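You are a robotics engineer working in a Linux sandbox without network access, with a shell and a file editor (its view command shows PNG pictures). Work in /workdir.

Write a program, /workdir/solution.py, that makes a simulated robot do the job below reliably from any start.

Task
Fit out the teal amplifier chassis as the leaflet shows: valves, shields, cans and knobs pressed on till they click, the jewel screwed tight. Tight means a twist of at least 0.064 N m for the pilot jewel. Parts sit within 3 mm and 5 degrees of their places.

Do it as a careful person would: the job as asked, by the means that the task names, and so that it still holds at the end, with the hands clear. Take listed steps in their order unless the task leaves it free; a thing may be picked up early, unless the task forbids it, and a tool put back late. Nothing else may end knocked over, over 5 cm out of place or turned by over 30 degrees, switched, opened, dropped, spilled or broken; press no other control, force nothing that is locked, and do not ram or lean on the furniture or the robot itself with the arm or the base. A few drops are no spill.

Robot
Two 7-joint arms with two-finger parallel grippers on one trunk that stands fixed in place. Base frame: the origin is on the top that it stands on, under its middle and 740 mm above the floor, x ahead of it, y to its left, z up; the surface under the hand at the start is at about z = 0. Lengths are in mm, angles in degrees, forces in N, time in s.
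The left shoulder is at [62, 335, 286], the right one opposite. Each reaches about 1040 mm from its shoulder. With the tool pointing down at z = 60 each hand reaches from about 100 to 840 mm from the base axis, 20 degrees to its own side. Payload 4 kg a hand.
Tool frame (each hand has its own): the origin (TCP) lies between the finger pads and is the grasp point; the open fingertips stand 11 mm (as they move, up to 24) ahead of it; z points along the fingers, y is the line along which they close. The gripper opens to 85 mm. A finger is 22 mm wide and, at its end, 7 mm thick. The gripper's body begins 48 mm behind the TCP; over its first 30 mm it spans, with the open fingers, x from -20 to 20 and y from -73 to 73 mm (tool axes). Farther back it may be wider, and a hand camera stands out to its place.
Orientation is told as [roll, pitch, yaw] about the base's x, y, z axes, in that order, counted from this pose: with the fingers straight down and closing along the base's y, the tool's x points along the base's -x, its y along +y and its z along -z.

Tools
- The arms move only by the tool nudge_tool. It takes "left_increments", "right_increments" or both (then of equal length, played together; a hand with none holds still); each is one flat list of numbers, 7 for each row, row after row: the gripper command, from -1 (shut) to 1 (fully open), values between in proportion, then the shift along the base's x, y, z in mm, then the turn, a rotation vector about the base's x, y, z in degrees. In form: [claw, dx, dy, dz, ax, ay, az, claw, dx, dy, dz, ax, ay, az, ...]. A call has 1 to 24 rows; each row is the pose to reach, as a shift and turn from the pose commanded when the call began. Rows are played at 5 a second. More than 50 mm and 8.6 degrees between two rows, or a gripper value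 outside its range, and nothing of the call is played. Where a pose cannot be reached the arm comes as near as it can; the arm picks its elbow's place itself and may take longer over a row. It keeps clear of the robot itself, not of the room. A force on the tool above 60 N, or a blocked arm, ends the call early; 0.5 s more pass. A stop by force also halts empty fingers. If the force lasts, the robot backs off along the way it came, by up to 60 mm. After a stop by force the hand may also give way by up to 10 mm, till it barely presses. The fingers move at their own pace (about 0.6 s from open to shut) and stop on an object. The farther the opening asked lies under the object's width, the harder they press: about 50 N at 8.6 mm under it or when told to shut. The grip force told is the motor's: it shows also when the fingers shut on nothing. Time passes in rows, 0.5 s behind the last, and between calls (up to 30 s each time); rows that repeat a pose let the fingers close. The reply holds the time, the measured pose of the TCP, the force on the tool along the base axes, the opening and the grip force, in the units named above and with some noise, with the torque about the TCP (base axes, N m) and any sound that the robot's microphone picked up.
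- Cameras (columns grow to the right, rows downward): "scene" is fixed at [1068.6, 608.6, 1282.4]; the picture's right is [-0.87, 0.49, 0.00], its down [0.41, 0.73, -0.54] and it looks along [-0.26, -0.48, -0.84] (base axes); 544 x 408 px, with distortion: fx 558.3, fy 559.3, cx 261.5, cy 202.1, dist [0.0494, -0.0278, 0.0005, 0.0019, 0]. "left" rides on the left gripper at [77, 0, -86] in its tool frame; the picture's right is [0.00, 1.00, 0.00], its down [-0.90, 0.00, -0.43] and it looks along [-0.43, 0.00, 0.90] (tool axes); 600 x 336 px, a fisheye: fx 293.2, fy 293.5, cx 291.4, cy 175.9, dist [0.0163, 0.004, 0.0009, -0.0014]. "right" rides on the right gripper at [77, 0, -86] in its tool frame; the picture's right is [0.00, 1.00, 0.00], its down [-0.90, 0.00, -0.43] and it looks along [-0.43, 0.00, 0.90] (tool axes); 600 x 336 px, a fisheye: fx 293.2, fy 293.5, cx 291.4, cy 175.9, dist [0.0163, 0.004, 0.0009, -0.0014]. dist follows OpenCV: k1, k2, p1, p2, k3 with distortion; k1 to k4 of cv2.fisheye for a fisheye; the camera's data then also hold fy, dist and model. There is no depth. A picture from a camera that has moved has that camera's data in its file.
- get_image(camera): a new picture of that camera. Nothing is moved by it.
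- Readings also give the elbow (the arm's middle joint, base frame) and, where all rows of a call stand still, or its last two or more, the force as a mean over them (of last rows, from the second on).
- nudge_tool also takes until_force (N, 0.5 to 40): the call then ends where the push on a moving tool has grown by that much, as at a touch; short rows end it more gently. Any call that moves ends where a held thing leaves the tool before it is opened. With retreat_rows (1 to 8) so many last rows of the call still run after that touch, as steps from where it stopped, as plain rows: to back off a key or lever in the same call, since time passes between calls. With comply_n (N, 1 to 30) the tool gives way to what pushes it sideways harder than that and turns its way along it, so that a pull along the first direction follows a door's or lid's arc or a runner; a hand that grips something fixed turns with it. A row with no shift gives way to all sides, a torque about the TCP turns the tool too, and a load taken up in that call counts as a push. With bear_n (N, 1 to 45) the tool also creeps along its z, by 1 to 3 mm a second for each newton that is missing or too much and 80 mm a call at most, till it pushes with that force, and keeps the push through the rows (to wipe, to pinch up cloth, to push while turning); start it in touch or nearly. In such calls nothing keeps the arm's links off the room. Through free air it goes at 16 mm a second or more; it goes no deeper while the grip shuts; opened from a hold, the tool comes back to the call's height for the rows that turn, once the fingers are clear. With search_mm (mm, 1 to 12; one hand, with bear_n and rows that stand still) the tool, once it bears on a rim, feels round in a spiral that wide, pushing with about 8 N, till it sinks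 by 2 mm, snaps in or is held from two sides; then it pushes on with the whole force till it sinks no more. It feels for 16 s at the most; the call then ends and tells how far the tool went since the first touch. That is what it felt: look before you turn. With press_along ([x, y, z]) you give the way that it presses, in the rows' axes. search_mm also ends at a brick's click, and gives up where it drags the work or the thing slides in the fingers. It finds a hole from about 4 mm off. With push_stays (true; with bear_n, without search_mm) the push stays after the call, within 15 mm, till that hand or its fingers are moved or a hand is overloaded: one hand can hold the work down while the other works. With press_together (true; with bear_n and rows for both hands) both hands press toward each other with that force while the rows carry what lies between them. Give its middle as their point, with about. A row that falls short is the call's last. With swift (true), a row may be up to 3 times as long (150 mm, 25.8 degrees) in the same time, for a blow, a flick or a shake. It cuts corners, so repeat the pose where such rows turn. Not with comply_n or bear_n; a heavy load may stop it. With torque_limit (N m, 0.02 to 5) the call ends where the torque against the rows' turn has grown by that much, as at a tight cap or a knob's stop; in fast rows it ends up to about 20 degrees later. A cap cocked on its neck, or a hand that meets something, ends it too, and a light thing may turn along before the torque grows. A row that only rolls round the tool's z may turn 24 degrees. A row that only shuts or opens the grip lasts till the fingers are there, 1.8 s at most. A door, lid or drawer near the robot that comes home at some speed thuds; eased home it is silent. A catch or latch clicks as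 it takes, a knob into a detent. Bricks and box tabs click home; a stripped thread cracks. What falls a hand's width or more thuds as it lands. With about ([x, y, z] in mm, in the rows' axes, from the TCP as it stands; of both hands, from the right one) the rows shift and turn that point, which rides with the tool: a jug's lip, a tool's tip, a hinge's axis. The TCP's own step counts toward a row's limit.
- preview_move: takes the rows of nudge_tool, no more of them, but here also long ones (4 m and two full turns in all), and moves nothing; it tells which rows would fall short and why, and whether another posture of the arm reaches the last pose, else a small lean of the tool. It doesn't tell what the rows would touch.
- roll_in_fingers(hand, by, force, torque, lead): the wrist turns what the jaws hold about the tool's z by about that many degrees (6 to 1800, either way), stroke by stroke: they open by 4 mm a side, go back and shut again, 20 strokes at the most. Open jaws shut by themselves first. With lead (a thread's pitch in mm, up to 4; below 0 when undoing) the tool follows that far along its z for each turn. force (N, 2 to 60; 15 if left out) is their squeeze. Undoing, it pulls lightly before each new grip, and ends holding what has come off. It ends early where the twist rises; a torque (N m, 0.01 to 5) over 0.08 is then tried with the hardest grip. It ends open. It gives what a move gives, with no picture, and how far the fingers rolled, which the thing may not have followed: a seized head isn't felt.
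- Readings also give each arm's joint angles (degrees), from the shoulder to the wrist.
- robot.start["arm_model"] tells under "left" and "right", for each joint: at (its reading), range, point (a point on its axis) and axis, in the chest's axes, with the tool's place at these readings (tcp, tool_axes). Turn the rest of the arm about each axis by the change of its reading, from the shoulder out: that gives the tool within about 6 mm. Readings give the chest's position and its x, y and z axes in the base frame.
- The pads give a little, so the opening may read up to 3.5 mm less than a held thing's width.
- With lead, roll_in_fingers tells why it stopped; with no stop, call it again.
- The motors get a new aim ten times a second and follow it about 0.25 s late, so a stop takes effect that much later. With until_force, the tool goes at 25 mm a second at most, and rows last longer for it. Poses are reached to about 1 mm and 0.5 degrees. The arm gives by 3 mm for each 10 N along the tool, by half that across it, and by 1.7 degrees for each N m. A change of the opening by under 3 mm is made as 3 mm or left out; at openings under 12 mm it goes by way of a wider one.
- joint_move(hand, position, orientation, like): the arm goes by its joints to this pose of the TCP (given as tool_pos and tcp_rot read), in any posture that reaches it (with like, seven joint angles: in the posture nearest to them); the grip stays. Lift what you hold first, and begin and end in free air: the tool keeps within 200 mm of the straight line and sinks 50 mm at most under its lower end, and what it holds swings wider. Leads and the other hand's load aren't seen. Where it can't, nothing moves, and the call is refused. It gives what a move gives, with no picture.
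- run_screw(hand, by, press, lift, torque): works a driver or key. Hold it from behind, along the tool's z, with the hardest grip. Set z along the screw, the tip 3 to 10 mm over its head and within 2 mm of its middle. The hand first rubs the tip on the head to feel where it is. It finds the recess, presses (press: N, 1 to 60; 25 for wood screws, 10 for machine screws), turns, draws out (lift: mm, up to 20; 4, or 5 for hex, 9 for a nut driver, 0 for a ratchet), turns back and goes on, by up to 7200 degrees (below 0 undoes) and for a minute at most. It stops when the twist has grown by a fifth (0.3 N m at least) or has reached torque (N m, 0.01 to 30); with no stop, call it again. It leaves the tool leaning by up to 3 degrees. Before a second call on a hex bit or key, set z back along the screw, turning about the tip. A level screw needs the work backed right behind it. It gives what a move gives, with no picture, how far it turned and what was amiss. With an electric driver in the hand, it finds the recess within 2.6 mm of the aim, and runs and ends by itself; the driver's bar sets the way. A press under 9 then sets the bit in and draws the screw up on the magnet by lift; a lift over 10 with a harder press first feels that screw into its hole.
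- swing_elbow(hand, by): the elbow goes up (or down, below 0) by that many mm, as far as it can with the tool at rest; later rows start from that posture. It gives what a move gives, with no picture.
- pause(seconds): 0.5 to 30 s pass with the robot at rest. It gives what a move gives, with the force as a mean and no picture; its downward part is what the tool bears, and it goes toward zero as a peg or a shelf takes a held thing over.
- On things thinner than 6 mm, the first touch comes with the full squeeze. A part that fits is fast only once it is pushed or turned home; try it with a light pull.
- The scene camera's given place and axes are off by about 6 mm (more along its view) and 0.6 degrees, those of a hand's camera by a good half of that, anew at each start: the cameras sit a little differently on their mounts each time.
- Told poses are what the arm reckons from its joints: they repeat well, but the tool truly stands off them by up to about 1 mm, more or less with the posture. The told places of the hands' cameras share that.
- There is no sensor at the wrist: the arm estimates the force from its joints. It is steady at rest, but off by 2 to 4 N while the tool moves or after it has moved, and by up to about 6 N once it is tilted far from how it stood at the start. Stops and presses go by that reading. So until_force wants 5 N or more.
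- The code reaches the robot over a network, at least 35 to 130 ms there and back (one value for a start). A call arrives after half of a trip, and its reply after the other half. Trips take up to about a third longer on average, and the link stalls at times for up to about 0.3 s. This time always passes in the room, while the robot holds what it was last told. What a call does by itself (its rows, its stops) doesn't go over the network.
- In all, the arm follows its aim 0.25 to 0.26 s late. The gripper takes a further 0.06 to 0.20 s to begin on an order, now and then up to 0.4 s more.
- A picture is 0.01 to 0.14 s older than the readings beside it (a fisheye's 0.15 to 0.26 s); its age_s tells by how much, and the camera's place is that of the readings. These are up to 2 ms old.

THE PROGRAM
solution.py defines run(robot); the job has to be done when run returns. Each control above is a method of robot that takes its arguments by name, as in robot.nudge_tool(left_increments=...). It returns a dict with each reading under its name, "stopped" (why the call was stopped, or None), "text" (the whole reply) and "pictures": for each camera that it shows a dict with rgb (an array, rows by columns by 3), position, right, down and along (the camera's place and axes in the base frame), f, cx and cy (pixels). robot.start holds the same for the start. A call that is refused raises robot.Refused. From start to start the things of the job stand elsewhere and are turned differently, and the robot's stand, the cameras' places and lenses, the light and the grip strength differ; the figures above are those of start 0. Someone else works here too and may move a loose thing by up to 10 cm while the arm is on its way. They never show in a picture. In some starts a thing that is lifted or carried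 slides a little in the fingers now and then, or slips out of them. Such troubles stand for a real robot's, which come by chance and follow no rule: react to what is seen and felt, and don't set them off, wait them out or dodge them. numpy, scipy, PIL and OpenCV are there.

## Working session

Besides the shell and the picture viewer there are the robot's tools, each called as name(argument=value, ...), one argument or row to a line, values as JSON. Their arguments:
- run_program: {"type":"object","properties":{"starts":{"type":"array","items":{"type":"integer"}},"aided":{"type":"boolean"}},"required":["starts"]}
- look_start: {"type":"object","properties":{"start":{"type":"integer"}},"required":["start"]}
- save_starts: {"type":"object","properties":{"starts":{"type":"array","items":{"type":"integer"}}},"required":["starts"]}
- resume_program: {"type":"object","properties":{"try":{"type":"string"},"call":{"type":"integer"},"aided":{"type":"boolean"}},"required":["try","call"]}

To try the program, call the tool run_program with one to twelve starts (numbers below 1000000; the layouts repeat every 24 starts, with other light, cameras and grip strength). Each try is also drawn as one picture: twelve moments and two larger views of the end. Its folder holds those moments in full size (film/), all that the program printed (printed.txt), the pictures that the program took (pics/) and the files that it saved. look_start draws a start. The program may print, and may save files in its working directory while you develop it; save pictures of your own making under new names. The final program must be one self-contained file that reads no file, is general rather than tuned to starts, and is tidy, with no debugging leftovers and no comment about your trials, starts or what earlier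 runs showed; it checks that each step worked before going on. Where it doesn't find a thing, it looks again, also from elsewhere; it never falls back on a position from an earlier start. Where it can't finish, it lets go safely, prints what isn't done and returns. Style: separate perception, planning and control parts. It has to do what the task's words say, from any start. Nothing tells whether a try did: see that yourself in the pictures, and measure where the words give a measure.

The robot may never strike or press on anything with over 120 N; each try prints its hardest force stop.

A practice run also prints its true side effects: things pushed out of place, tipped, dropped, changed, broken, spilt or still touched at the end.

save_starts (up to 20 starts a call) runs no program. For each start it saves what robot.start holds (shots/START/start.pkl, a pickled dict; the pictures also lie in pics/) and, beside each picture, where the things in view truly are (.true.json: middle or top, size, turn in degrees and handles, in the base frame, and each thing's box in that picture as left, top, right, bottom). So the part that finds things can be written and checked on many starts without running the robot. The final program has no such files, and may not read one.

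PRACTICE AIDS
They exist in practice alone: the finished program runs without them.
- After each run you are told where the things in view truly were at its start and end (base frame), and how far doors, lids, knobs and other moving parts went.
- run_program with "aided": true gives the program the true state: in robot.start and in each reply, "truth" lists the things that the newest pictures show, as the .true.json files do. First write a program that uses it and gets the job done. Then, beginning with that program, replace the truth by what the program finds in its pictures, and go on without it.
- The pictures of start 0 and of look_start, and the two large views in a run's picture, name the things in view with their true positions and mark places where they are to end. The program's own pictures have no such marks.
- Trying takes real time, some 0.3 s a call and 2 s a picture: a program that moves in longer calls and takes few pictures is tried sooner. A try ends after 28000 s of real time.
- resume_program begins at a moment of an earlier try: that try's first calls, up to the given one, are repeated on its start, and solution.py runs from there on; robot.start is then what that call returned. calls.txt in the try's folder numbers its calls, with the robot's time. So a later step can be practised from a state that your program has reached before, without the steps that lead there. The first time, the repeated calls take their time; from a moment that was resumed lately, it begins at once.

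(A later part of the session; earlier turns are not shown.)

```bash
cd /workdir && cat src/f_job.py
```

```text
# ======================================================================================
# The job
# ======================================================================================

ABOVE_EVERYTHING = Obstacles([(pose_of((0, 0, 268), np.eye(3)), (2000, 2000, 4))])
SURVEY_DISTANCE, CLOSE_DISTANCE, HAND_DISTANCE = 385.0, 195.0, 140.0
VALVE_NUDGE, VALVE_RUB, LIGHT_DAB, PLUG_DAB, GRIP_PUSH, TIP_PUSH = 4.0, 14.0, 11.0, 16.0, 44.0, 53.0
JEWEL_TORQUE, JEWEL_THREAD = 0.18, 900.0
DAB_ROUNDS, PLUG_DABS, RUBS = 2, 6, 3
MOST_FASTENINGS, MOST_SETBACKS, MOST_MOVES = 2, 10, 30


class Job:
    """The whole task. `latched` holds the places whose part has been heard to click or has withstood a light pull."""

    def __init__(self, robot):
        self.arms = {side: Arm(robot, side) for side in SHOULDERS}
        self.bench = Bench([arm.camera for arm in self.arms.values()])
        self.planner = Planner(self.bench)
        self.inspected, self.latched, self.surveys, self.counted, self.lost_chassis = [], set(), 0, 0, False
        self.setbacks, self.moves, self.fastenings = collections.Counter(), collections.Counter(), collections.Counter()

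    # Getting about and looking

    def travel(self, arm, goal, obstacles):
        for attempt in range(4):
            arm.raise_elbow()
            if arm.is_tangled or arm.sag > 60 or attempt == 2:
                arm.untangle()
            legs = plan_route(arm.side, arm.pose, goal, arm.twist, arm.spheres, obstacles)
            if legs is None or arm.is_tangled:
                raise Setback("there is no free way")
            arm.follow(legs)
            if arm.held and not arm.is_holding:
                raise Setback("the part slipped out")
            if arm.reply["stopped"] and "left the tool" not in arm.reply["stopped"]:
                self.lost_chassis = True
                raise Setback("the arm touched something on its way")
            if arm.is_at(goal) and not arm.is_tangled:
                return
        raise Setback("the arm fell short")

    def park(self, arm, obstacles):
        outward = np.sign(SHOULDERS[arm.side][1])
        goal = pose_of((480, 560 * outward, 310), turn(UP, 180) @ TOOL_DOWN)
        if not arm.is_at(goal, 30, 180):
            self.travel(arm, goal, obstacles)

    def take_turn(self, side, obstacles):
        """The arm of one side, with the other out of its way."""
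        for other in self.arms.values():
            if other.side != side:
                self.park(other, obstacles)
        return self.arms[side]

    def look(self, arm, wishes, distance, obstacles, spread=False):
        """Views for wishes of (target, direction to see it from, tool pose to stay near or None)."""
        views, used = [], []
        for target, direction, like in wishes:
            like = arm.pose if like is None else like
            plan = plan_look(arm.side, like, target, direction, distance, arm.spheres, obstacles, used if spread else ())
            if plan:
                with contextlib.suppress(Setback):
                    self.travel(arm, plan[0], obstacles)
                    views.append(arm.view(plan[2]))
                    used.append(plan[1])
        return views

    def survey(self):
        """Look over the whole bench from above, each arm taking its own side, and each time from other places."""
        obstacles = ABOVE_EVERYTHING if self.bench.chassis is None else self.bench.obstacles()
        views, straying = [], min(self.surveys, 3) / 3
        for side in SHOULDERS:
            arm, outward = self.take_turn(side, obstacles), np.sign(SHOULDERS[side][1])
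            if not arm.held:
                arm.set_opening(FULL_OPENING)
            across = np.array([60, 240, 420]) * outward
            targets = [np.array([x, y, 0]) for row, x in enumerate((770, 600, 440, 300)) for y in across[::(-1) ** (row + 1)]]
            strays = straying * self.planner.chance.uniform(-1, 1, (len(targets), 3)) * (1 - UP)
            like = pose_of(np.zeros(3), turn(UP, 180) @ TOOL_DOWN)
            wishes = [(target + 50 * stray, unit(UP + 0.4 * stray[[1, 0, 2]]), like) for target, stray in zip(targets, strays)]
            views += self.look(arm, wishes, SURVEY_DISTANCE - 70 * straying, obstacles)
        self.surveys += 1
        if not (self.bench.board is not None or self.bench.locate_furniture(views)) or not self.bench.locate_chassis(views):
            raise Setback("the chassis is not in sight")
        self.bench.check_fitted(views)
        self.bench.update(views)
        self.inspected, self.counted, self.lost_chassis = [], self.bench.part_count, False
        return views

    def circle_chassis(self, side):
        """Close views of the chassis from all round."""
        obstacles = self.bench.obstacles()
        wishes = [(apply(self.bench.chassis, [(x, 10, DECK_TOP)])[0], turn(UP, 2 * yaw) @ unit([0.5, 0, 1]),
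                   pose_of(np.zeros(3), turn(UP, yaw) @ TOOL_DOWN))
                  for x, yaw in zip((-80, 60, -30, 90, -80, 30), range(55, 306, 50))]
        return self.look(self.take_turn(side, obstacles), wishes, CLOSE_DISTANCE, obstacles)

    def get_to_know_bench(self):
        """Survey the bench, learn from the chassis how the cameras sit on the hands, and read the survey anew with that."""
        views = self.survey()
        close_views = self.circle_chassis("right") + self.circle_chassis("left")
        for view in close_views:
            self.bench.track_chassis(view, (14, 7, 3, 1.5))
        self.bench.locate_furniture(views)
        self.bench.loose = []
        self.bench.update(views + close_views)
        self.counted = self.bench.part_count

    def inspect(self, side, part):
        """Look closely at a part from three sides, two of them toward its ends."""
        obstacles = self.bench.obstacles()
        arm = self.take_turn(side, obstacles)
        level = frame_along(part.axis)[:, 1]
        lengthwise = np.cross(level, UP)
        slant = 1.1 if part.kind is SHIELD and part.tilt > 45 else 0.55
        directions = [unit(UP + slant * lengthwise), unit(UP + 0.3 * level), unit(UP - slant * lengthwise)]
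        views = self.look(arm, [(part.centre, direction, None) for direction in directions], CLOSE_DISTANCE, obstacles, True)
        self.inspected += [body for body in self.bench.update(views) if np.linalg.norm(body.centre - part.centre) < 50]
        if part in self.bench.loose:
            self.bench.loose.remove(part)
        if not self.inspected:
            raise Setback("the part is not where it was")

    def look_for(self, kind):
        """Survey the bench, and inspect each part of a kind that shows."""
        self.survey()
        for part in [part for part in self.bench.loose if part.kind is kind]:
            with contextlib.suppress(Setback):
                self.inspect("left" if part.centre[1] > 0 else "right", part)

    # Handling parts

    def check_held(self, arm, distance):
        """Look whether the part still sits in the fingers as it did. Returns the view."""
        view, part = arm.view(distance, with_held=True), arm.held.moved(arm.pose)
        if not arm.is_holding:
            raise Setback("the part slipped out")
        if drop := find_slide(part, view):
            arm.held = Body(part.kind, part.centre - UP * drop, part.axis).moved(np.linalg.inv(arm.pose))
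            raise Setback("the part has slid in the fingers")
        return view

    def let_go(self, arm):
        """Open the fingers and lift them. Returns the part as it was held last."""
        part = arm.held.moved(arm.pose)
        arm.set_opening(widest_opening(part, arm.pose, self.bench.obstacles(), WIDE_MARGIN - 4))
        arm.held = None
        arm.rise(HOVER)
        return part

    def lift(self, arm, height):
        """Lift a part that is on the chassis, with a light pull. One that is caught there is let go.

        A pop on the way is the part's own, unless it is a shield, which may draw its valve out.
        """
        arm.relax()
        level, earlier = arm.pose[2, 3] + height, len(arm.pops)
        free = arm.lift_to(level) or arm.pops and arm.lift_to(level)
        if arm.held.kind is not SHIELD:
            del arm.pops[earlier:]
        if not arm.is_holding:
            raise Setback("the part slipped out")
        if not free:
            self.bench.loose.append(part := self.let_go(arm))
            self.latched.update(place for place in PLACES if self.bench.part_in(place) is part)
            raise Setback("the part is caught")
        if arm.pops:
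            raise Setback("a part was heard to come off")

    def pick(self, move):
        part, arm = move.part, self.take_turn(move.side, self.bench.obstacles())
        grasp = sidestepped(part, move.grasp, self.bench.obstacles(part))
        arm.set_opening(widest_opening(part, grasp, self.bench.obstacles(part), WIDE_MARGIN + 6))
        self.travel(arm, shifted(grasp, UP * HOVER), self.bench.obstacles())
        arm.tare()
        seen, explained = fit_body(part, [arm.view(HAND_DISTANCE + HOVER)], (0.5, 0.5, 0.1, 0.3, 0.6))
        self.planner.balked.append(part.centre)
        if explained < 12 or np.linalg.norm(seen.centre - part.centre) > 3.5:
            raise Setback("the part is not where it was")
        if arm.feel_to(grasp) > 3:
            raise Setback("something is in the fingers' way")
        arm.set_opening(0)
        arm.held = centred_in_hand(part, arm.pose)
        if not arm.is_holding:
            raise Setback("the fingers missed the part")
        self.planner.balked.pop()
        self.bench.loose.remove(part)
        self.fastenings.clear()
        if self.bench.is_over_deck(part.centre):
            self.lift(arm, max(HOVER, hover_for(part.kind)))
        else:
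            arm.rise(max(HOVER, hover_for(part.kind)))
        return arm

    def hold_over(self, arm, goal, hover):
        """The tool pose that has the held part at a height over a goal, in the goal's attitude."""
        holds = Holds(goal, np.linalg.inv(arm.held.frame)[None], self.bench.obstacles(), hover, (arm.side,), -1.0)
        if holds.merit[arm.side][0] == -np.inf:
            raise Setback("the part cannot be set down there from this grip")
        return shifted(holds.poses[arm.side][0], UP * hover)

    def bring_over(self, arm, goal, hover):
        """Bring the held part to some height over a goal. Returns the view from there."""
        self.travel(arm, self.hold_over(arm, goal, hover), self.bench.obstacles())
        return self.check_held(arm, HAND_DISTANCE)

    def set_down(self, arm, goal):
        self.bring_over(arm, goal, 25)
        target = tool_for(arm.held, goal, arm.pose)
        arm.follow([glide(arm.pose, shifted(target, UP * 10))])
        arm.feel_to(shifted(target, UP * -26), 1.5)
        self.bench.loose.append(Body(goal.kind, self.let_go(arm).centre, goal.axis, 1.0))

    # Fitting parts

    def refit_chassis(self, view):
        self.lost_chassis = not self.bench.refit_chassis(view)
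        if self.lost_chassis:
            raise Setback("the chassis is not where it was")

    def height_over(self, arm, place):
        """How high the held part's foot is over its seat."""
        return arm.foot[2] - self.bench.seat(place).at(0)[2]

    def line_up(self, arm, place):
        """Bring the held part over its place, looking from high above and from close by. Returns the seated tool pose."""
        hover = hover_for(place.kind)
        high = shifted(self.hold_over(arm, self.bench.seat(place), hover), UP * (100 - hover))
        self.travel(arm, within_reach(arm.side, high, 715), self.bench.obstacles())
        self.refit_chassis(self.check_held(arm, HAND_DISTANCE + 30))
        self.bench.track_chassis(self.bring_over(arm, self.bench.seat(place), hover))
        return tool_for(arm.held, self.bench.seat(place), arm.pose)

    def dab(self, arm, search, seated):
        """Set the held part on its mount at the search's next spot. Whether it has gone in; if not, it is lifted again."""
        place, aim, floor = search.place, self.bench.seat(search.place).centre[:2], seated[2, 3] - 5
        spot = search.next_spot(aim, seated[:2, 1])
        touch = VALVE_RUB if place.kind is SHIELD else Arm.TOUCH
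        if arm.feel_to(shifted(seated, (*(spot - aim), search.clearance)), force=touch, keep_aim=True) > 5:
            raise Setback("something is in the part's way")
        if place.kind is SHIELD and np.hypot(*arm.load[:2]) > VALVE_NUDGE:
            search.nudges.append((spot, unit(arm.load[:2])))
            return False
        arm.push(PLUG_DAB if place.kind.plug else LIGHT_DAB, floor)
        height = self.height_over(arm, place)
        if place.kind.plug and search.is_low(height):
            arm.push(PLUG_DAB + 12, floor)
        elif not (place.kind.plug or search.is_in(height) or "snap" in arm.sounds):
            search.dabs.append((spot, spot, height))
            arm.feel_round(2.5 if place.kind is SHIELD else 4, LIGHT_DAB - 1)
            height = self.height_over(arm, place)
        search.dabs.append((spot, arm.foot[:2], height))
        arm.relax()
        if "snap" in arm.sounds:
            return True
        if height < -4.5:
            raise Setback("the part has come adrift")
        if not search.is_in(height):
            self.lift(arm, search.clearance - height)
        return search.is_in(height)

    def lift_clear(self, arm, place):
        if arm.is_holding and (lacking := hover_for(place.kind) - self.height_over(arm, place)) > 2:
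            self.lift(arm, lacking)

    def find_mouth(self, arm, place):
        """Dab the held part on its mount till it sinks in, with a new look after some dabs. Returns the seated tool pose."""
        search = MouthSearch(place)
        for _ in range(DAB_ROUNDS):
            seated = self.line_up(arm, place)
            arm.tare()
            if any(self.dab(arm, search, seated) for _ in range(PLUG_DABS if place.kind.plug else RUBS)):
                return seated
            self.lift_clear(arm, place)
            self.bench.tracker.loosen(1.5)
        raise Setback("the part did not find the mouth of its mount")

    def insert(self, arm, place):
        """Put the held part into its mount's mouth and press it by the grip. Unless it clicks, it is left standing loose."""
        self.latched.discard(place)
        try:
            seated = self.find_mouth(arm, place)
            if place.kind is not JEWEL:
                arm.push(GRIP_PUSH, seated[2, 3] - 6)
            arm.relax()
            off = arm.foot - self.bench.seat(place).at(0)
            if "snap" not in arm.sounds and max(np.hypot(*off[:2]), off[2]) > 7:
                raise Setback("the part is not in the mouth of its mount")
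        except Setback:
            self.lift_clear(arm, place)
            raise
        self.let_go(arm)
        if "snap" in arm.sounds and place.kind is not JEWEL:
            self.latched.add(place)
        if place in self.latched and off[2] < 3.5:
            self.bench.fitted.append(place)
        else:
            self.bench.loose.append(self.bench.seat(place))

    def come_over(self, side, pose, opening):
        """Bring an empty hand over a tool pose on the chassis and look. Returns the arm and that pose, corrected."""
        arm, chassis = self.take_turn(side, self.bench.obstacles()), self.bench.chassis
        self.travel(arm, shifted(pose, UP * 22), self.bench.obstacles())
        self.refit_chassis(arm.view(CLOSE_DISTANCE - 30))
        pose = self.bench.chassis @ np.linalg.inv(chassis) @ pose
        arm.follow([glide(arm.pose, shifted(pose, UP * 22))])
        arm.set_opening(opening)
        arm.tare()
        return arm, pose

    def press_top(self, place, obstacles):
        """Press the part that stands in a place with the fingertips. One that has latched before need not click again."""
        plan = plan_press(self.bench.seat(place), obstacles)
        if plan is None:
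            raise Setback("the part's top is out of reach")
        arm, touch = self.come_over(*plan)
        arm.feel_to(shifted(touch, UP * -10), 2)
        met = arm.pose[2, 3]
        arm.push(TIP_PUSH, touch[2, 3] - 9)
        height = min(met, arm.pose[2, 3]) - touch[2, 3]
        arm.rise(HOVER)
        if "snap" in arm.sounds:
            self.latched.add(place)
        elif place not in self.latched or height < -7:
            raise Setback("the part did not click")
        if height > 3.5:
            raise Setback("the part stands too high")

    def screw_on(self, place, obstacles):
        """Turn the jewel on, stroke by stroke, till it is found tight twice running, or more often if that is early."""
        plan = plan_strokes(self.bench.seat(place), obstacles)
        if plan is None:
            raise Setback("there is no room to turn the jewel")
        side, start, stroke = plan
        arm, start = self.come_over(side, start, JEWEL.width + 10)
        if arm.feel_to(start) > 3:
            raise Setback("something is in the fingers' way")
        turned, tight_strokes = 0, 0
        while tight_strokes < (2 if turned > JEWEL_THREAD else 4):
            if turned > 2500:
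                raise Setback("the jewel does not come tight")
            arm.follow([glide(arm.pose, start)])
            angle, tight = arm.roll(stroke, JEWEL_TORQUE)
            if arm.opening < JEWEL.width + 5:
                raise Setback("the jewel is not between the fingers")
            turned, tight_strokes = turned + max(angle, 5), (tight_strokes + 1) * tight
        arm.rise(HOVER)

    def fasten(self, place, part):
        """Make fast a part that stands loose in its place."""
        self.fastenings[place] += 1
        (self.screw_on if place.kind is JEWEL else self.press_top)(place, self.bench.obstacles(part))
        self.bench.loose.remove(part)
        self.bench.fitted.append(place)

    # Setbacks

    def put_down(self, arm):
        """Let go of the held part on whatever is right below it."""
        arm.feel_to(shifted(arm.pose, -UP * arm.pose[2, 3]))
        self.bench.loose.append(self.let_go(arm))

    def put_away(self, arm):
        """Set the held part down at the first place on the board that its grip allows."""
        for stop in self.planner.stops_for(arm.held.moved(arm.pose)):
            try:
                return self.set_down(arm, stop)
            except Setback:
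                if self.lost_chassis or not arm.is_holding:
                    raise
        return self.put_down(arm)

    def clear_hand(self, arm):
        """Open and lift an empty hand that is down at the work or has lost its part."""
        if not arm.is_holding and (arm.held or arm.pose[2, 3] < 200):
            arm.set_opening(max(arm.reading("width") + 6, 30))
            arm.held = None
            arm.rise(2 * HOVER)

    def recover(self):
        """After a setback: lift the hands clear, and look for the chassis if it may have moved."""
        self.inspected = []
        for arm in self.arms.values():
            self.clear_hand(arm)
            if self.lost_chassis and arm.is_holding:
                arm.rise(100)
        if self.lost_chassis:
            self.survey()

    # The leaflet's steps

    def next_place(self):
        """A place of the first step that is not done: one that is begun, else one with few setbacks, far ones first."""
        for arm in self.arms.values():
            while arm.pops:
                self.bench.loosen_near(*arm.pops.pop())
        for step in LEAFLET_STEPS:
            if places := [place for place in step if place not in self.bench.fitted]:
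                return min(places, key=lambda place: (self.bench.part_in(place) is None, self.setbacks[place] // 2,
                                                      -round(self.bench.seat(place).centre[0] / 30)))
        return None

    def advance(self, place):
        """Do the next thing toward filling a place: make its part fast, or look for a part, inspect it or move it."""
        for arm in self.arms.values():
            if arm.held:
                return self.put_away(arm)
        if (part := self.bench.part_in(place)) and self.fastenings[place] < MOST_FASTENINGS:
            return self.fasten(place, part)
        if self.bench.part_count < min(self.counted, len(PLACES)):
            self.survey()
        move = self.planner.next_move(place, 0.4 * self.setbacks[place], self.inspected)
        if move is None:
            self.look_for(place.kind)
            raise Setback("no part is at hand")
        if move.part not in self.inspected:
            return self.inspect(move.side, move.part)
        self.inspected = []
        arm = self.pick(move)
        return self.insert(arm, place) if move.final else self.set_down(arm, move.goal)

    def work(self):
        for _ in range(3):
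            with contextlib.suppress(Setback):
                if self.bench.chassis is None:
                    self.get_to_know_bench()
        while self.bench.chassis is not None and (place := self.next_place()):
            self.moves[place] += 1
            if self.setbacks[place] >= MOST_SETBACKS or self.moves[place] > MOST_MOVES:
                break
            try:
                self.advance(place)
                if not self.next_place():
                    self.bench.check_fitted(self.circle_chassis("left" if self.bench.chassis[1, 3] > 0 else "right"))
            except Setback as setback:
                print(f"{place.kind.name}: {setback}")
                self.setbacks[place] += 1
                with contextlib.suppress(Setback):
                    self.recover()

    def stand_back(self):
        for arm in self.arms.values():
            with contextlib.suppress(Setback):
                if arm.is_holding:
                    self.put_away(arm)
            with contextlib.suppress(Setback):
                if arm.is_holding:
                    self.put_down(arm)
                self.clear_hand(arm)
                self.park(arm, ABOVE_EVERYTHING if self.bench.chassis is None else self.bench.obstacles())


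def run(robot):
    job = Job(robot)
    try:
        job.work()
    finally:
        job.stand_back()
        missing = [place.kind.name for place in PLACES if place not in job.bench.fitted]
        print("Not fitted: " + ", ".join(missing) if missing else "All parts are fitted.")
```

```bash
cd /workdir && cat src/a_models.py; cat build.py; cat tmp/ed.py
```

```text
"""Fit out the valve amplifier chassis as its leaflet shows.

The file has five parts: models of the things, perception, planning, control and the job itself.
The table of the segmentation network's weights closes it. Lengths are in mm, angles in degrees,
forces in N. Poses are 4 x 4 matrices in the base frame.
"""
import base64
import collections
import contextlib
import functools
import itertools
import lzma
from dataclasses import dataclass, field

import cv2
import numpy as np
from scipy.optimize import least_squares
from scipy.spatial.transform import Rotation

# ======================================================================================
# Models
# ======================================================================================

UP = np.array([0.0, 0.0, 1.0])
TOOL_DOWN = np.diag([-1.0, 1.0, -1.0])


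def unit(v):
    v = np.asarray(v, float)
    return v / np.maximum(np.linalg.norm(v, axis=-1, keepdims=True), 1e-9)


def dot(a, b):
    return np.sum(a * b, axis=-1)


def grid_of(*choices, repeat=1):
    """All combinations of some choices, one to a row."""
    return np.array(list(itertools.product(*choices, repeat=repeat)), float)


def angle_between(a, b):
    return np.degrees(np.arccos(np.clip(dot(unit(a), unit(b)), -1, 1)))


def wrap(angle):
    return (angle + 180) % 360 - 180


def heading_of(vector):
    return np.degrees(np.arctan2(vector[..., 1], vector[..., 0]))


def turn(axis, angle):
    """Rotation matrices about an axis; the angle may be an array."""
    vectors = np.asarray(angle, float)[..., None] * unit(axis)
    return Rotation.from_rotvec(vectors.reshape(-1, 3), degrees=True).as_matrix().reshape(vectors.shape + (3,))


def turn_vector(rotation):
    return Rotation.from_matrix(rotation).as_rotvec(degrees=True)


def pose_of(position, rotation):
    position, rotation = np.asarray(position, float), np.asarray(rotation, float)
    pose = np.zeros(np.broadcast_shapes(position.shape[:-1], rotation.shape[:-2]) + (4, 4))
    pose[..., :3, :3], pose[..., :3, 3], pose[..., 3, 3] = rotation, position, 1
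    return pose


def shifted(pose, offset):
    return pose_of(pose[..., :3, 3] + offset, pose[..., :3, :3])


def apply(pose, points):
    return np.asarray(points, float) @ np.swapaxes(pose[..., :3, :3], -1, -2) + pose[..., None, :3, 3]


def frame_along(axis):
    """A rotation whose z is the axis and whose y is level."""
    level = np.cross(UP, axis)
    y = unit(level) if np.linalg.norm(level) > 1e-6 else np.array([0.0, 1.0, 0.0])
    return np.stack([np.cross(y, axis), y, axis], axis=-1)


@dataclass(frozen=True, eq=False)
class Kind:
    """A solid of revolution: convex pieces, each a list of (height over the foot, radius)."""
    name: str
    pieces: tuple
    plug: float = 0.0
    hold: tuple = (0.0, 0.0)
    width: float = 0.0

    @property
    def length(self):
        return self.pieces[-1][-1][0]

    @property
    def radius(self):
        return max(r for piece in self.pieces for _, r in piece)


RECTIFIER = Kind("rectifier valve", (((0, 9), (11, 9)), ((11, 16.3), (31, 16.3)),
                                     ((31, 15.6), (67, 15.6), (73, 12.5), (77.5, 7), (79, 2))), 11, (11, 68), 32)
POWER_VALVE = Kind("power valve", (((0, 9), (11, 9)), ((11, 18.5), (31, 18.5)),
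                                   ((31, 18), (78, 18), (85, 14.5), (91, 8), (93, 2))), 11, (11, 80), 37)
SMALL_VALVE = Kind("small valve", (((0, 5.5), (7, 5.5)), ((7, 9.8), (45, 9.8), (50, 7.5), (53, 3), (55, 0.8))),
                   7, (7, 46), 20)
SHIELD = Kind("valve shield", (((0, 13.4), (62, 13.4)),), 0, (0, 62), 27)
CAN = Kind("capacitor can", (((0, 9), (11, 9)), ((11, 15.7), (59, 15.7))), 11, (11, 59), 31.5)
KNOB = Kind("control knob", (((0, 13.3), (3, 13.3)), ((3, 11.6), (20, 10.8))), 0, (3, 20), 24)
JEWEL = Kind("pilot jewel", (((0, 11), (13, 11)), ((13, 9.6), (17, 9.2), (20.5, 5.5), (22, 1))), 0, (0, 15), 23)
BIG_SOCKET = Kind("big socket", (((0, 16.6),),))
SMALL_SOCKET = Kind("small socket", (((0, 11.3),),))
SHAFT = Kind("shaft", (((0, 6), (3, 6)), ((3, 3), (15, 3))))
STUD = Kind("stud", (((0, 10), (3, 10)), ((3, 4.5), (11, 4.5))))
BIG_RING = Kind("big holder ring", (((0, 19), (12, 19)),))
SMALL_RING = Kind("small holder ring", (((0, 15.5), (8, 15.5)),))
LEAD_PLUG = Kind("test lead's plug", (((0, 2.5), (15, 5.5)), ((15, 7.3), (49, 7.3)), ((49, 3.2), (79, 3.2))))
PART_KINDS = (RECTIFIER, POWER_VALVE, SMALL_VALVE, SHIELD, CAN, KNOB, JEWEL)
KINDS = PART_KINDS + (BIG_SOCKET, SMALL_SOCKET, SHAFT, STUD, BIG_RING, SMALL_RING, LEAD_PLUG)
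MOUNT_FOOT = {BIG_SOCKET: 69.0, SMALL_SOCKET: 65.0, SHAFT: 57.0, STUD: 57.0}


@dataclass(eq=False)
class Body:
    """A thing of some kind in its place; the axis runs from its foot to its top."""
    kind: Kind
    centre: np.ndarray
    axis: np.ndarray = field(default_factory=UP.copy)
    sureness: float = 0.0
    evidence: int = 0

    def at(self, height):
        return self.centre + (np.asarray(height, float)[..., None] - self.kind.length / 2) * self.axis

    @property
    def tilt(self):
        return float(angle_between(self.axis, UP))

    @property
    def rests_flat(self):
        return self.tilt < 1.5 or abs(self.tilt - 90) < 1.5 and self.kind.length > 2 * self.kind.radius

    @property
    def frame(self):
        return pose_of(self.centre, frame_along(self.axis))

    def span(self, direction):
        """The body's extent along its axis or across it, whichever is nearer to a direction."""
        return self.kind.length if abs(self.axis @ direction) > 0.7 else 2 * self.kind.radius

    def overlaps(self, other):
        """Whether two bodies lie so deep in each other that they cannot both be there."""
        own, others = (body.at(np.linspace(0.25, 0.75, 7) * body.kind.length) for body in (self, other))
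        return np.linalg.norm(own[:, None] - others, axis=-1).min() < 0.6 * (self.kind.radius + other.kind.radius)

    def moved(self, pose):
        return Body(self.kind, apply(pose, [self.centre])[0], pose[:3, :3] @ self.axis)


def level_pose(x, y, yaw):
    return pose_of(np.stack(np.broadcast_arrays(x, y, 0.0), axis=-1), turn(UP, yaw))


def standing(kind, foot):
    return Body(kind, np.asarray(foot, float) + UP * kind.length / 2)


def lying(kind, point, heading):
    return Body(kind, np.asarray(point, float) + UP * kind.width / 2, turn(UP, heading)[:, 0])


class Obstacles:
    """Boxes, given as (pose, half size), and bodies, with the distance of spheres from them."""

    def __init__(self, boxes=(), bodies=()):
        self.solids = [(pose, np.asarray(half, float)) for pose, half in boxes]
        for body in bodies:
            for piece in body.kind.pieces:
                low, high = piece[0][0], piece[-1][0]
                self.solids.append((pose_of(body.at((low + high) / 2), frame_along(body.axis)),
                                    np.array([max(r for _, r in piece), (high - low) / 2])))

    def distances(self, centres, radii, enough=15.0):
        """Each sphere's distance from the nearest solid, up to `enough`."""
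        points = np.ascontiguousarray(centres.reshape(-1, 3).T, np.float32)
        radii = np.broadcast_to(radii, centres.shape[:-1]).astype(np.float32).ravel()
        result = np.full(len(radii), enough, np.float32)
        low, high = (points - radii).min(axis=1, initial=np.inf), (points + radii).max(axis=1, initial=-np.inf)
        for pose, half in self.solids:
            middle, bound = pose[:3, 3], abs(pose[:3, :3]) @ (half if len(half) == 3 else half[[0, 0, 1]]) + enough
            if np.all(middle + bound > low) and np.all(middle - bound < high):
                near = np.flatnonzero(points[2] - radii < np.float32(middle[2] + bound[2]))
                for k in (0, 1):
                    near = near[abs(points[k, near] - middle[k]) - radii[near] < bound[k]]
                local = abs(pose[:3, :3].T @ (points[:, near] - middle[:, None]))
                out = (local if len(half) == 3 else np.array([np.hypot(*local[:2]), local[2]])) - half[:, None]
                distance = np.linalg.norm(np.maximum(out, 0), axis=0) + np.minimum(out.max(axis=0), 0)
                result[near] = np.minimum(result[near], distance - radii[near])
        return result.reshape(centres.shape[:-1])

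    def gap(self, poses, spheres, enough=15.0):
        """For each pose, the least distance of the spheres (x, y, z, radius) that ride with it."""
        batches = np.array_split(poses.reshape(-1, 4, 4), poses.size // 20000 + 1)
        gaps = [self.distances(apply(batch, spheres[:, :3]), spheres[:, 3], enough).min(axis=-1) for batch in batches]
        return np.concatenate(gaps).reshape(poses.shape[:-2])


BOARD_TOP = 12.0
DECK_TOP = 57.0
# Boxes of the chassis in its own frame, as (middle, half size): the deck and two transformers.
CHASSIS_BOXES = (((0, 0, 34.5), (185, 100, 22.5)), ((-139, 68, 84.5), (32, 23, 27.5)), ((148.5, 68, 84.5), (25, 23, 27.5)))


@dataclass(frozen=True)
class Place:
    """A place on the deck: the part that goes there, the mount that takes it, and the seated foot's height."""
    kind: Kind
    mount: Kind
    xy: tuple
    seat: float

    @property
    def rim(self):
        """How high over its seat the part stands when it misses the mount's mouth."""
        return MOUNT_FOOT[self.mount] + self.mount.length - self.seat

    @property
    def seated(self):
        return standing(self.kind, (*self.xy, self.seat))


SMALL_XY = ((0, 2), (62, 2), (124, 2))
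LEAFLET_STEPS = (
    (Place(RECTIFIER, BIG_SOCKET, (-56, 66), 58),) + tuple(Place(POWER_VALVE, BIG_SOCKET, (x, 66), 58) for x in (12, 80)),
    tuple(Place(SMALL_VALVE, SMALL_SOCKET, xy, 58) for xy in SMALL_XY),
    tuple(Place(SHIELD, SMALL_SOCKET, xy, 57) for xy in SMALL_XY),
    tuple(Place(CAN, BIG_SOCKET, (x, -4), 58) for x in (-140, -72)),
    (Place(JEWEL, STUD, (-140, -66), 59.5),) + tuple(Place(KNOB, SHAFT, (x, -62), 60) for x in (-50, 12, 74, 136)),
)
PLACES = tuple(itertools.chain(*LEAFLET_STEPS))
MOUNTS = {place.xy: standing(place.mount, (*place.xy, MOUNT_FOOT[place.mount])) for place in PLACES}

# The board in its own frame: half its size and the rings that it carries.
BOARD_HALF = (158.0, 380.0, 6.0)
BOARD_RINGS = [standing(BIG_RING if y < 0 or (x, y) == (-115, 260) else SMALL_RING, (x, y, BOARD_TOP))
               for x in (-115, -40) for y in (-335, -260, 260, 335)]
LEAFLET_HALF, LEAFLET_LEAN = (6.0, 211.0, 148.5), 27.0
# A test lead's cable lies flat on the table, but rises toward each plug within a box of this half size.
LEAD_THICKNESS, LEAD_RISE_HALF = 4.0, (27.0, 8.0, 10.0)

FULL_OPENING = 85.0
PAD_LENGTH = 37.5
PAD_HALF_WIDTH = 11.0
CAMERA_IN_TOOL = pose_of([77, 0, -86], np.array([[0, 1, 0], [-0.9029, 0, -0.4298], [-0.4298, 0, 0.9029]]).T)


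def tip_ahead(opening):
    """How far the fingertips stand ahead of the TCP; the fingers swing on 57 mm links."""
    return 24.3 - 57 + np.sqrt(57 ** 2 - (opening / 2 - 5.4) ** 2)
"""build.py [extra files...]: concatenates src/*.py (and dev extras) into solution.py; -o other target"""
import sys,glob
args=sys.argv[1:];out='/workdir/solution.py'
if '-o' in args: i=args.index('-o');out=args[i+1];del args[i:i+2]
open(out,'w').write(''.join(open(f).read() for f in sorted(glob.glob('/workdir/src/*.py')))+''.join('\n'+open(f).read() for f in args))
def sub(f,a,b):
    f=f if '/' in f else '/workdir/src/'+f
    s=open(f).read();assert s.count(a)==1,(f,a,s.count(a));open(f,'w').write(s.replace(a,b))
def between(f,a,b,new):
    f=f if '/' in f else '/workdir/src/'+f
    s=open(f).read();assert s.count(a)==1,(f,a,s.count(a));i=s.index(a);j=s.index(b,i+1) if b else len(s);open(f,'w').write(s[:i]+new+s[j:])
```

```bash
cd /workdir && cat src/b5_bench.py src/d3_planner.py
```

```text
def settle(body, views):
    """A body that nearly stands on one of its ends or lies on the table, the board or the deck is taken to do so exactly."""
    for level in (0, BOARD_TOP, DECK_TOP):
        spot = (*body.centre[:2], level)
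        on_end = Body(body.kind, standing(body.kind, spot).centre, np.copysign(UP, body.axis[2]))
        for ideal, turns in ((on_end, 0.01), (lying(body.kind, spot, heading_of(body.axis)), 10)):
            if abs(ideal.centre[2] - body.centre[2]) < 2.2 and angle_between(ideal.axis, body.axis) < 450 / body.kind.length:
                fitted = fit_body(ideal, views, (3, 3, 0.01, 0.01, turns), reaches=(2.5,))[0]
                return Body(body.kind, fitted.centre, fitted.axis, body.sureness, body.evidence)
    return body


def find_leaflet(views):
    """The box of the leaflet, which leans back from an edge on the table."""
    shares = grid_of([0], *[(-1.12, -0.92, -0.4, 0, 0.4, 0.92, 1.12)] * 2)
    signs = np.where(abs(shares).max(axis=1) < 1, 1, -1)
    lean = pose_of(np.zeros(3), turn([0, 1, 0], -LEAFLET_LEAN)) @ pose_of(UP * LEAFLET_HALF[2], np.eye(3))
    trials = grid_of(range(150, 850, 40), range(-400, 401, 50), range(-80, 81, 10))
    for step in (12, 4, 1.5, 0):
        poses = level_pose(*trials.T) @ lean
        points, votes = apply(poses, shares * LEAFLET_HALF), 0
        for view in views:
            chance, shown = view.sample(view.chance_of("leaflet"), points)
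            votes = votes + (shown * (chance - 0.3 * (signs > 0))) @ signs
        trials = trials[np.argmax(votes)] + grid_of(range(-3, 4), repeat=3) * [step, step, step / 4]
    return [(poses[np.argmax(votes)], LEAFLET_HALF)] if votes.max() > 12 else []


def find_cloth(views):
    """Boxes, strip by strip and layer upon layer, round the space that the views show to be filled with cloth."""
    columns = grid_of(range(60, 1000, 10), range(-700, 700, 10))
    boxes = []
    for height in range(15, 230, 30):
        points = np.column_stack([columns, np.full(len(columns), height)])
        chances, shown = np.array([view.sample(view.chance_of("cloth"), points) for view in views]).transpose(1, 0, 2)
        columns = columns[(chances * shown).sum(axis=0) > np.maximum(0.75 * shown.sum(axis=0), 1.3)]
        for strip in np.unique(columns[:, 0] // 20):
            members = columns[columns[:, 0] // 20 == strip]
            low, high = members.min(axis=0), members.max(axis=0)
            boxes.append((pose_of((*(low + high) / 2, height), np.eye(3)), (*(high - low) / 2 + 9, 22)))
    return boxes


class Bench:
    """What is known of the workplace: the poses of chassis and board, the scenery, the loose things and the fitted parts."""

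    def __init__(self, cameras):
        self.chassis, self.board, self.tracker = None, None, Tracker(cameras)
        self.scenery, self.loose, self.fitted = [], [], []

    @property
    def part_count(self):
        return len(self.fitted) + sum(body.kind in PART_KINDS for body in self.loose)

    def seat(self, place):
        return place.seated.moved(self.chassis)

    def is_over_deck(self, point):
        local = apply(np.linalg.inv(self.chassis), [point])[0]
        return local[2] > DECK_TOP and np.all(abs(local[:2]) < CHASSIS_BOXES[0][1][:2])

    def part_in(self, place):
        """The loose part that stands in the mouth of a place's mount, or None."""
        offsets = {part: part.centre - self.seat(place).centre for part in self.loose if part.kind is place.kind}
        return next((part for part, offset in offsets.items() if np.hypot(*offset[:2]) < 5 and offset[2] < 5), None)

    def landmarks(self):
        """What shows at each of the chassis' places, in its own frame."""
        return list({**MOUNTS, **{place.xy: place.seated for place in self.fitted}}.values())

    def chassis_boxes(self):
        return [(self.chassis @ pose_of(middle, np.eye(3)), half) for middle, half in CHASSIS_BOXES]

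    def obstacles(self, without=None, floor=True):
        boxes = self.chassis_boxes() + self.scenery
        if floor:
            boxes += [(pose_of((0, 0, LEAD_THICKNESS - 500), np.eye(3)), (2000, 2000, 500)),
                      (shifted(self.board, UP * BOARD_HALF[2]), BOARD_HALF)]
            boxes += [(level_pose(*plug.at(-25)[:2], heading_of(plug.axis)), LEAD_RISE_HALF)
                      for plug in self.loose if plug.kind is LEAD_PLUG]
        bodies = [body.moved(self.chassis) for body in self.landmarks()] + [ring.moved(self.board) for ring in BOARD_RINGS]
        return Obstacles(boxes, bodies + [body for body in self.loose if body is not without])

    def locate_chassis(self, views):
        """Find the chassis in views of the whole bench. False if it doesn't show."""
        chassis, landmarks = find_layout(self.landmarks(), views)
        if landmarks >= 7:
            self.compare_chassis(fit_layout(chassis, self.landmarks(), views)[0])
        return landmarks >= 7

    def compare_chassis(self, pose):
        """Take a rough pose of the chassis for true if it is far from the one that has been tracked."""
        middles = [body.centre for body in MOUNTS.values()]
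        if self.chassis is None or np.median(np.linalg.norm(apply(pose, middles) - apply(self.chassis, middles), axis=1)) > 4.5:
            self.chassis = pose
            self.tracker.loosen(Tracker.NUDGE)

    def track_chassis(self, view, reaches=(8, 3, 1.5)):
        self.chassis = self.tracker.correct(self.chassis, self.landmarks(), view, reaches)

    def locate_furniture(self, views):
        """Find the board and the scenery in views of the whole bench. False if the board doesn't show."""
        board, rings = find_layout(BOARD_RINGS, views)
        if rings >= 4:
            self.board, self.scenery = fit_layout(board, BOARD_RINGS, views)[0], find_leaflet(views) + find_cloth(views)
        return rings >= 4

    def loosen_near(self, poses, spheres):
        """Count as loose again the fitted parts that some spheres may have touched; of two in one place, the outer one."""
        outer = [place for place in {place.xy: place for place in self.fitted}.values()
                 if place.kind is not JEWEL and not any(map(self.seat(place).overlaps, self.loose))]
        gaps = [Obstacles(bodies=[self.seat(place)]).gap(poses, spheres, 40).min() for place in outer]
        for place, gap in zip(outer, gaps):
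            if gap < max(min(gaps), 0) + 10:
                self.fitted.remove(place)
                self.loose.append(self.seat(place))

    def refit_chassis(self, view):
        """Refine the chassis' pose by a close view. False if the view shows that the chassis stands far from it."""
        pose, explained = fit_layout(self.chassis, self.landmarks(), [view], (12, 6, 2.5))
        landmarks = [body.moved(pose) for body in self.landmarks()]
        bare, shown = view.sample(view.chance_of("background"), [body.centre for body in landmarks])
        traced = sum(len(view.outline_near(body, 12)) for body in landmarks)
        if bare[shown].sum() > 0.3 * shown.sum() + 0.7 or explained < 0.4 * traced - 10:
            return False
        if explained > max(0.75 * traced, 100):
            self.compare_chassis(pose)
        self.track_chassis(view)
        return True

    def check_fitted(self, views):
        """Strike out the fitted parts whose mounts the views show to be bare."""
        for place in list(self.fitted):
            mouth = MOUNTS[place.xy].moved(self.chassis).at(place.mount.length)
            chances = [chance for chance, shown in (view.sample(view.chance_of(place.mount), mouth) for view in views) if shown]
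            if sum(chance > 0.7 for chance in chances) >= max(2, 0.3 * len(chances)):
                self.fitted.remove(place)

    def _backing(self, body, views):
        """For each view that shows a body's place, how well it bears the body out."""
        points = body.at(np.array([0.3, 0.5, 0.7]) * body.kind.length)
        screen, result = Obstacles(self.chassis_boxes() + self.scenery), []
        for view in views:
            chance, shown = view.sample(view.part_chance if body.kind in PART_KINDS else view.chance_of(body.kind), points)
            sight = body.centre + np.arange(15, 150, 8)[:, None] * unit(view.eye - body.centre)
            if shown[1] and screen.distances(sight, 0).min() > 0:
                result.append(chance[shown].mean())
        return result

    def update(self, views):
        """Take in the loose things that the views show, and forget those that they show to be gone. Returns the former."""
        sightings = [s for view in views for s in view.sightings
                     if s.kind in (*PART_KINDS, LEAD_PLUG) and np.linalg.norm(s.at_height(60) - view.eye) < view.range]
        taken = [body.moved(self.chassis) for body in self.landmarks() if body.kind in PART_KINDS]
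        found = []
        for group in match_sightings(sightings):
            body = settle(body_from(group, [s.view for s in group]), [s.view for s in group])
            backing = self._backing(body, views)
            rivals = [other for other in taken if (body.kind, other.kind) != (SHIELD, SMALL_VALVE)] + found
            if body.evidence > 30 and backing and np.mean(backing) > 0.55 and not any(map(body.overlaps, rivals)):
                found.append(body)
        for old in self.loose:
            for body in filter(old.overlaps, found):
                if body.kind is old.kind:
                    body.sureness += np.clip(old.sureness, 0, 0.7) * (body.axis @ old.axis)
                    body.axis, body.sureness = np.copysign(1, body.sureness) * body.axis, abs(body.sureness)
        kept = [(old, self._backing(old, views)) for old in self.loose if not any(map(old.overlaps, found))]
        self.loose = found + [old for old, backing in kept if len(backing) < 2 or max(backing) > 0.5]
        return found


@dataclass
class Move:
    """One arm takes a part by a grasp and carries it to a goal: its seat on the chassis, or a stop on the board."""
    merit: float
    side: str
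    part: Body
    grasp: np.ndarray
    goal: Body
    final: bool


def hover_for(kind):
    """How high over its seat a part is clear of what it goes on."""
    return 66.0 if kind is SHIELD else 22.0


class Planner:
    """Chooses the next move. A part that cannot go straight to its seat is first stood up, or laid down another way.

    `balked` holds the points where a grasp has failed.
    """

    GOOD_MERIT = 9.0
    COST_OF_STOP = 3.0

    def __init__(self, bench):
        self.bench, self.balked = bench, []
        self.chance = np.random.default_rng(0)

    def free_spots(self, part, near, room, count):
        """Well spaced points on the board with some room round them: the roomy ones and those near a point first."""
        grid = apply(self.bench.board, [(x, y, BOARD_TOP) for x in range(-135, 136, 15) for y in range(-345, 346, 15)])
        free = self.bench.obstacles(part, floor=False).distances(grid + 6 * UP, 0, room + 35)
        cost = np.where(free > room, np.linalg.norm(grid - near, axis=1) / 8 - free, np.inf)
        spots = []
        while len(spots) < count and np.isfinite(cost.min()):
            spots.append(grid[np.argmin(cost)])
            cost[np.linalg.norm(grid - spots[-1], axis=1) < 60] = np.inf
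        return spots

    def upright_stops(self, part, near):
        return [standing(part.kind, spot) for spot in self.free_spots(part, near, part.kind.radius + 12, 8)]

    def lying_stops(self, part, near):
        """Places to lay a part, with its foot toward each of some headings."""
        spots = self.free_spots(part, near, part.kind.length / 2 + 10, 5)
        return [lying(part.kind, spot, heading) for spot in spots for heading in (180, 120, 240, 90, 270, 60, 300, 0)]

    def unturned_stops(self, part, near):
        """Places to set a part down in the attitude that it has."""
        lift = abs(part.axis[2]) * part.kind.length / 2 + np.hypot(*part.axis[:2]) * part.kind.radius
        spots = self.free_spots(part, near, part.kind.length / 2 + 10, 5)
        return [Body(part.kind, spot + UP * lift, part.axis) for spot in spots]

    def stops_for(self, part):
        """Places to put a held part out of the way: upright, lying, or else as it hangs."""
        middle = self.bench.board[:3, 3] + (part.centre - self.bench.board[:3, 3]) * [0, 1, 0]
        return self.upright_stops(part, middle) + self.lying_stops(part, middle) + self.unturned_stops(part, middle)

    def move_for(self, part, place, doubt, gap):
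        """The first move of the best chain that brings a part to a place, or None. Doubt varies the choice of grip."""
        obstacles, seat = self.bench.obstacles(part), self.bench.seat(place)
        grips, firmness = grips_of(part.kind)
        firmness = firmness + doubt * self.chance.standard_normal(len(grips))
        here = Holds(part, grips, obstacles, least_gap=gap)
        if max(merit.max() for merit in here.merit.values()) == -np.inf:
            return None

        def chain(start, target, outlook, cost):
            """A chain is as good as its worst move, less a cost for each stop, and for seating a part that rests askew."""
            merit, side, grip = start.link(target, firmness)
            charge = cost or (0 if start.body.rests_flat else 2 * self.COST_OF_STOP)
            return Move(min(merit, outlook) + merit / 50 - charge, side, part, start.poses[side][grip], target.body, cost == 0)

        targets = [(Holds(seat, grips, obstacles, hover_for(place.kind) + 10), np.inf, 0)]
        best, near = chain(here, *targets[0]), (part.centre + seat.centre) / 2
        for tier, stops in enumerate((self.upright_stops, self.lying_stops, self.unturned_stops), 1):
            if best.merit > self.GOOD_MERIT - (tier - 1) ** 2 * 2 * self.COST_OF_STOP:
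                break
            onward = list(targets)
            for stop in stops(part, near):
                there = Holds(stop, grips, obstacles)
                outlook = max(chain(there, *target).merit for target in onward)
                if outlook > -np.inf:
                    targets.append((there, outlook, self.COST_OF_STOP + (tier - 1)))
                    best = max(best, chain(here, *targets[-1]), key=lambda move: move.merit)
                    if best.merit > self.GOOD_MERIT - tier * self.COST_OF_STOP + 1:
                        break
        return best if best.merit > -np.inf else None

    def move_aside(self, part, grips, firmness, gap):
        """The best move that takes a part, with one of some grips, to a roomy place on the board, or None."""
        obstacles = self.bench.obstacles(part)
        here = Holds(part, grips, obstacles, least_gap=gap)
        links = [(*here.link(Holds(stop, grips, obstacles), firmness), stop) for stop in self.stops_for(part)]
        merit, side, grip, stop = max(links, key=lambda link: link[0], default=(-np.inf, None, None, None))
        return Move(merit / 10, side, part, here.poses[side][grip], stop, False) if merit > -np.inf else None

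    def move_of(self, part, place, doubt, gap):
        """A move of a part toward the place, or else aside. One that is hemmed in is taken by its ends."""
        failures = sum(np.linalg.norm(point - part.centre) < 15 for point in self.balked)
        ways = [lambda: part.kind is place.kind and self.move_for(part, place, doubt, gap),
                lambda: self.move_aside(part, *grips_of(part.kind), gap)]
        if part.kind.length + WIDE_MARGIN < FULL_OPENING:
            ways.insert(0 if failures % 3 == 2 else 2, lambda: self.move_aside(part, *end_grips_of(part.kind), gap))
        return next(filter(None, (way() for way in ways)), None)

    def next_move(self, place, doubt, favoured):
        """The next move toward filling a place, or None. Parts astray on the deck come first, parts in the way last.

        When in doubt and out of other moves, the fingers may graze what lies round the part.
        """
        parts = [body for body in self.bench.loose if body.kind in PART_KINDS]
        wanted = [part for part in parts if part.kind is place.kind]
        astray = [part for part in parts if self.bench.is_over_deck(part.centre)]
        in_the_way = [part for part in parts if part not in wanted
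                      and any(np.linalg.norm(part.centre - other.centre) < 40 + (part.kind.length + other.kind.length) / 2
                              for other in wanted)]
        hemmed_in = wanted if doubt else []
        for group, gap in ((astray, LEAST_GAP), (wanted, LEAST_GAP), (in_the_way, LEAST_GAP), (hemmed_in, TIGHT_GAP)):
            if moves := [move for part in group if (move := self.move_of(part, place, doubt, gap))]:
                return max(moves, key=lambda move: move.merit + 3 * (move.part in favoured))
        return None
```

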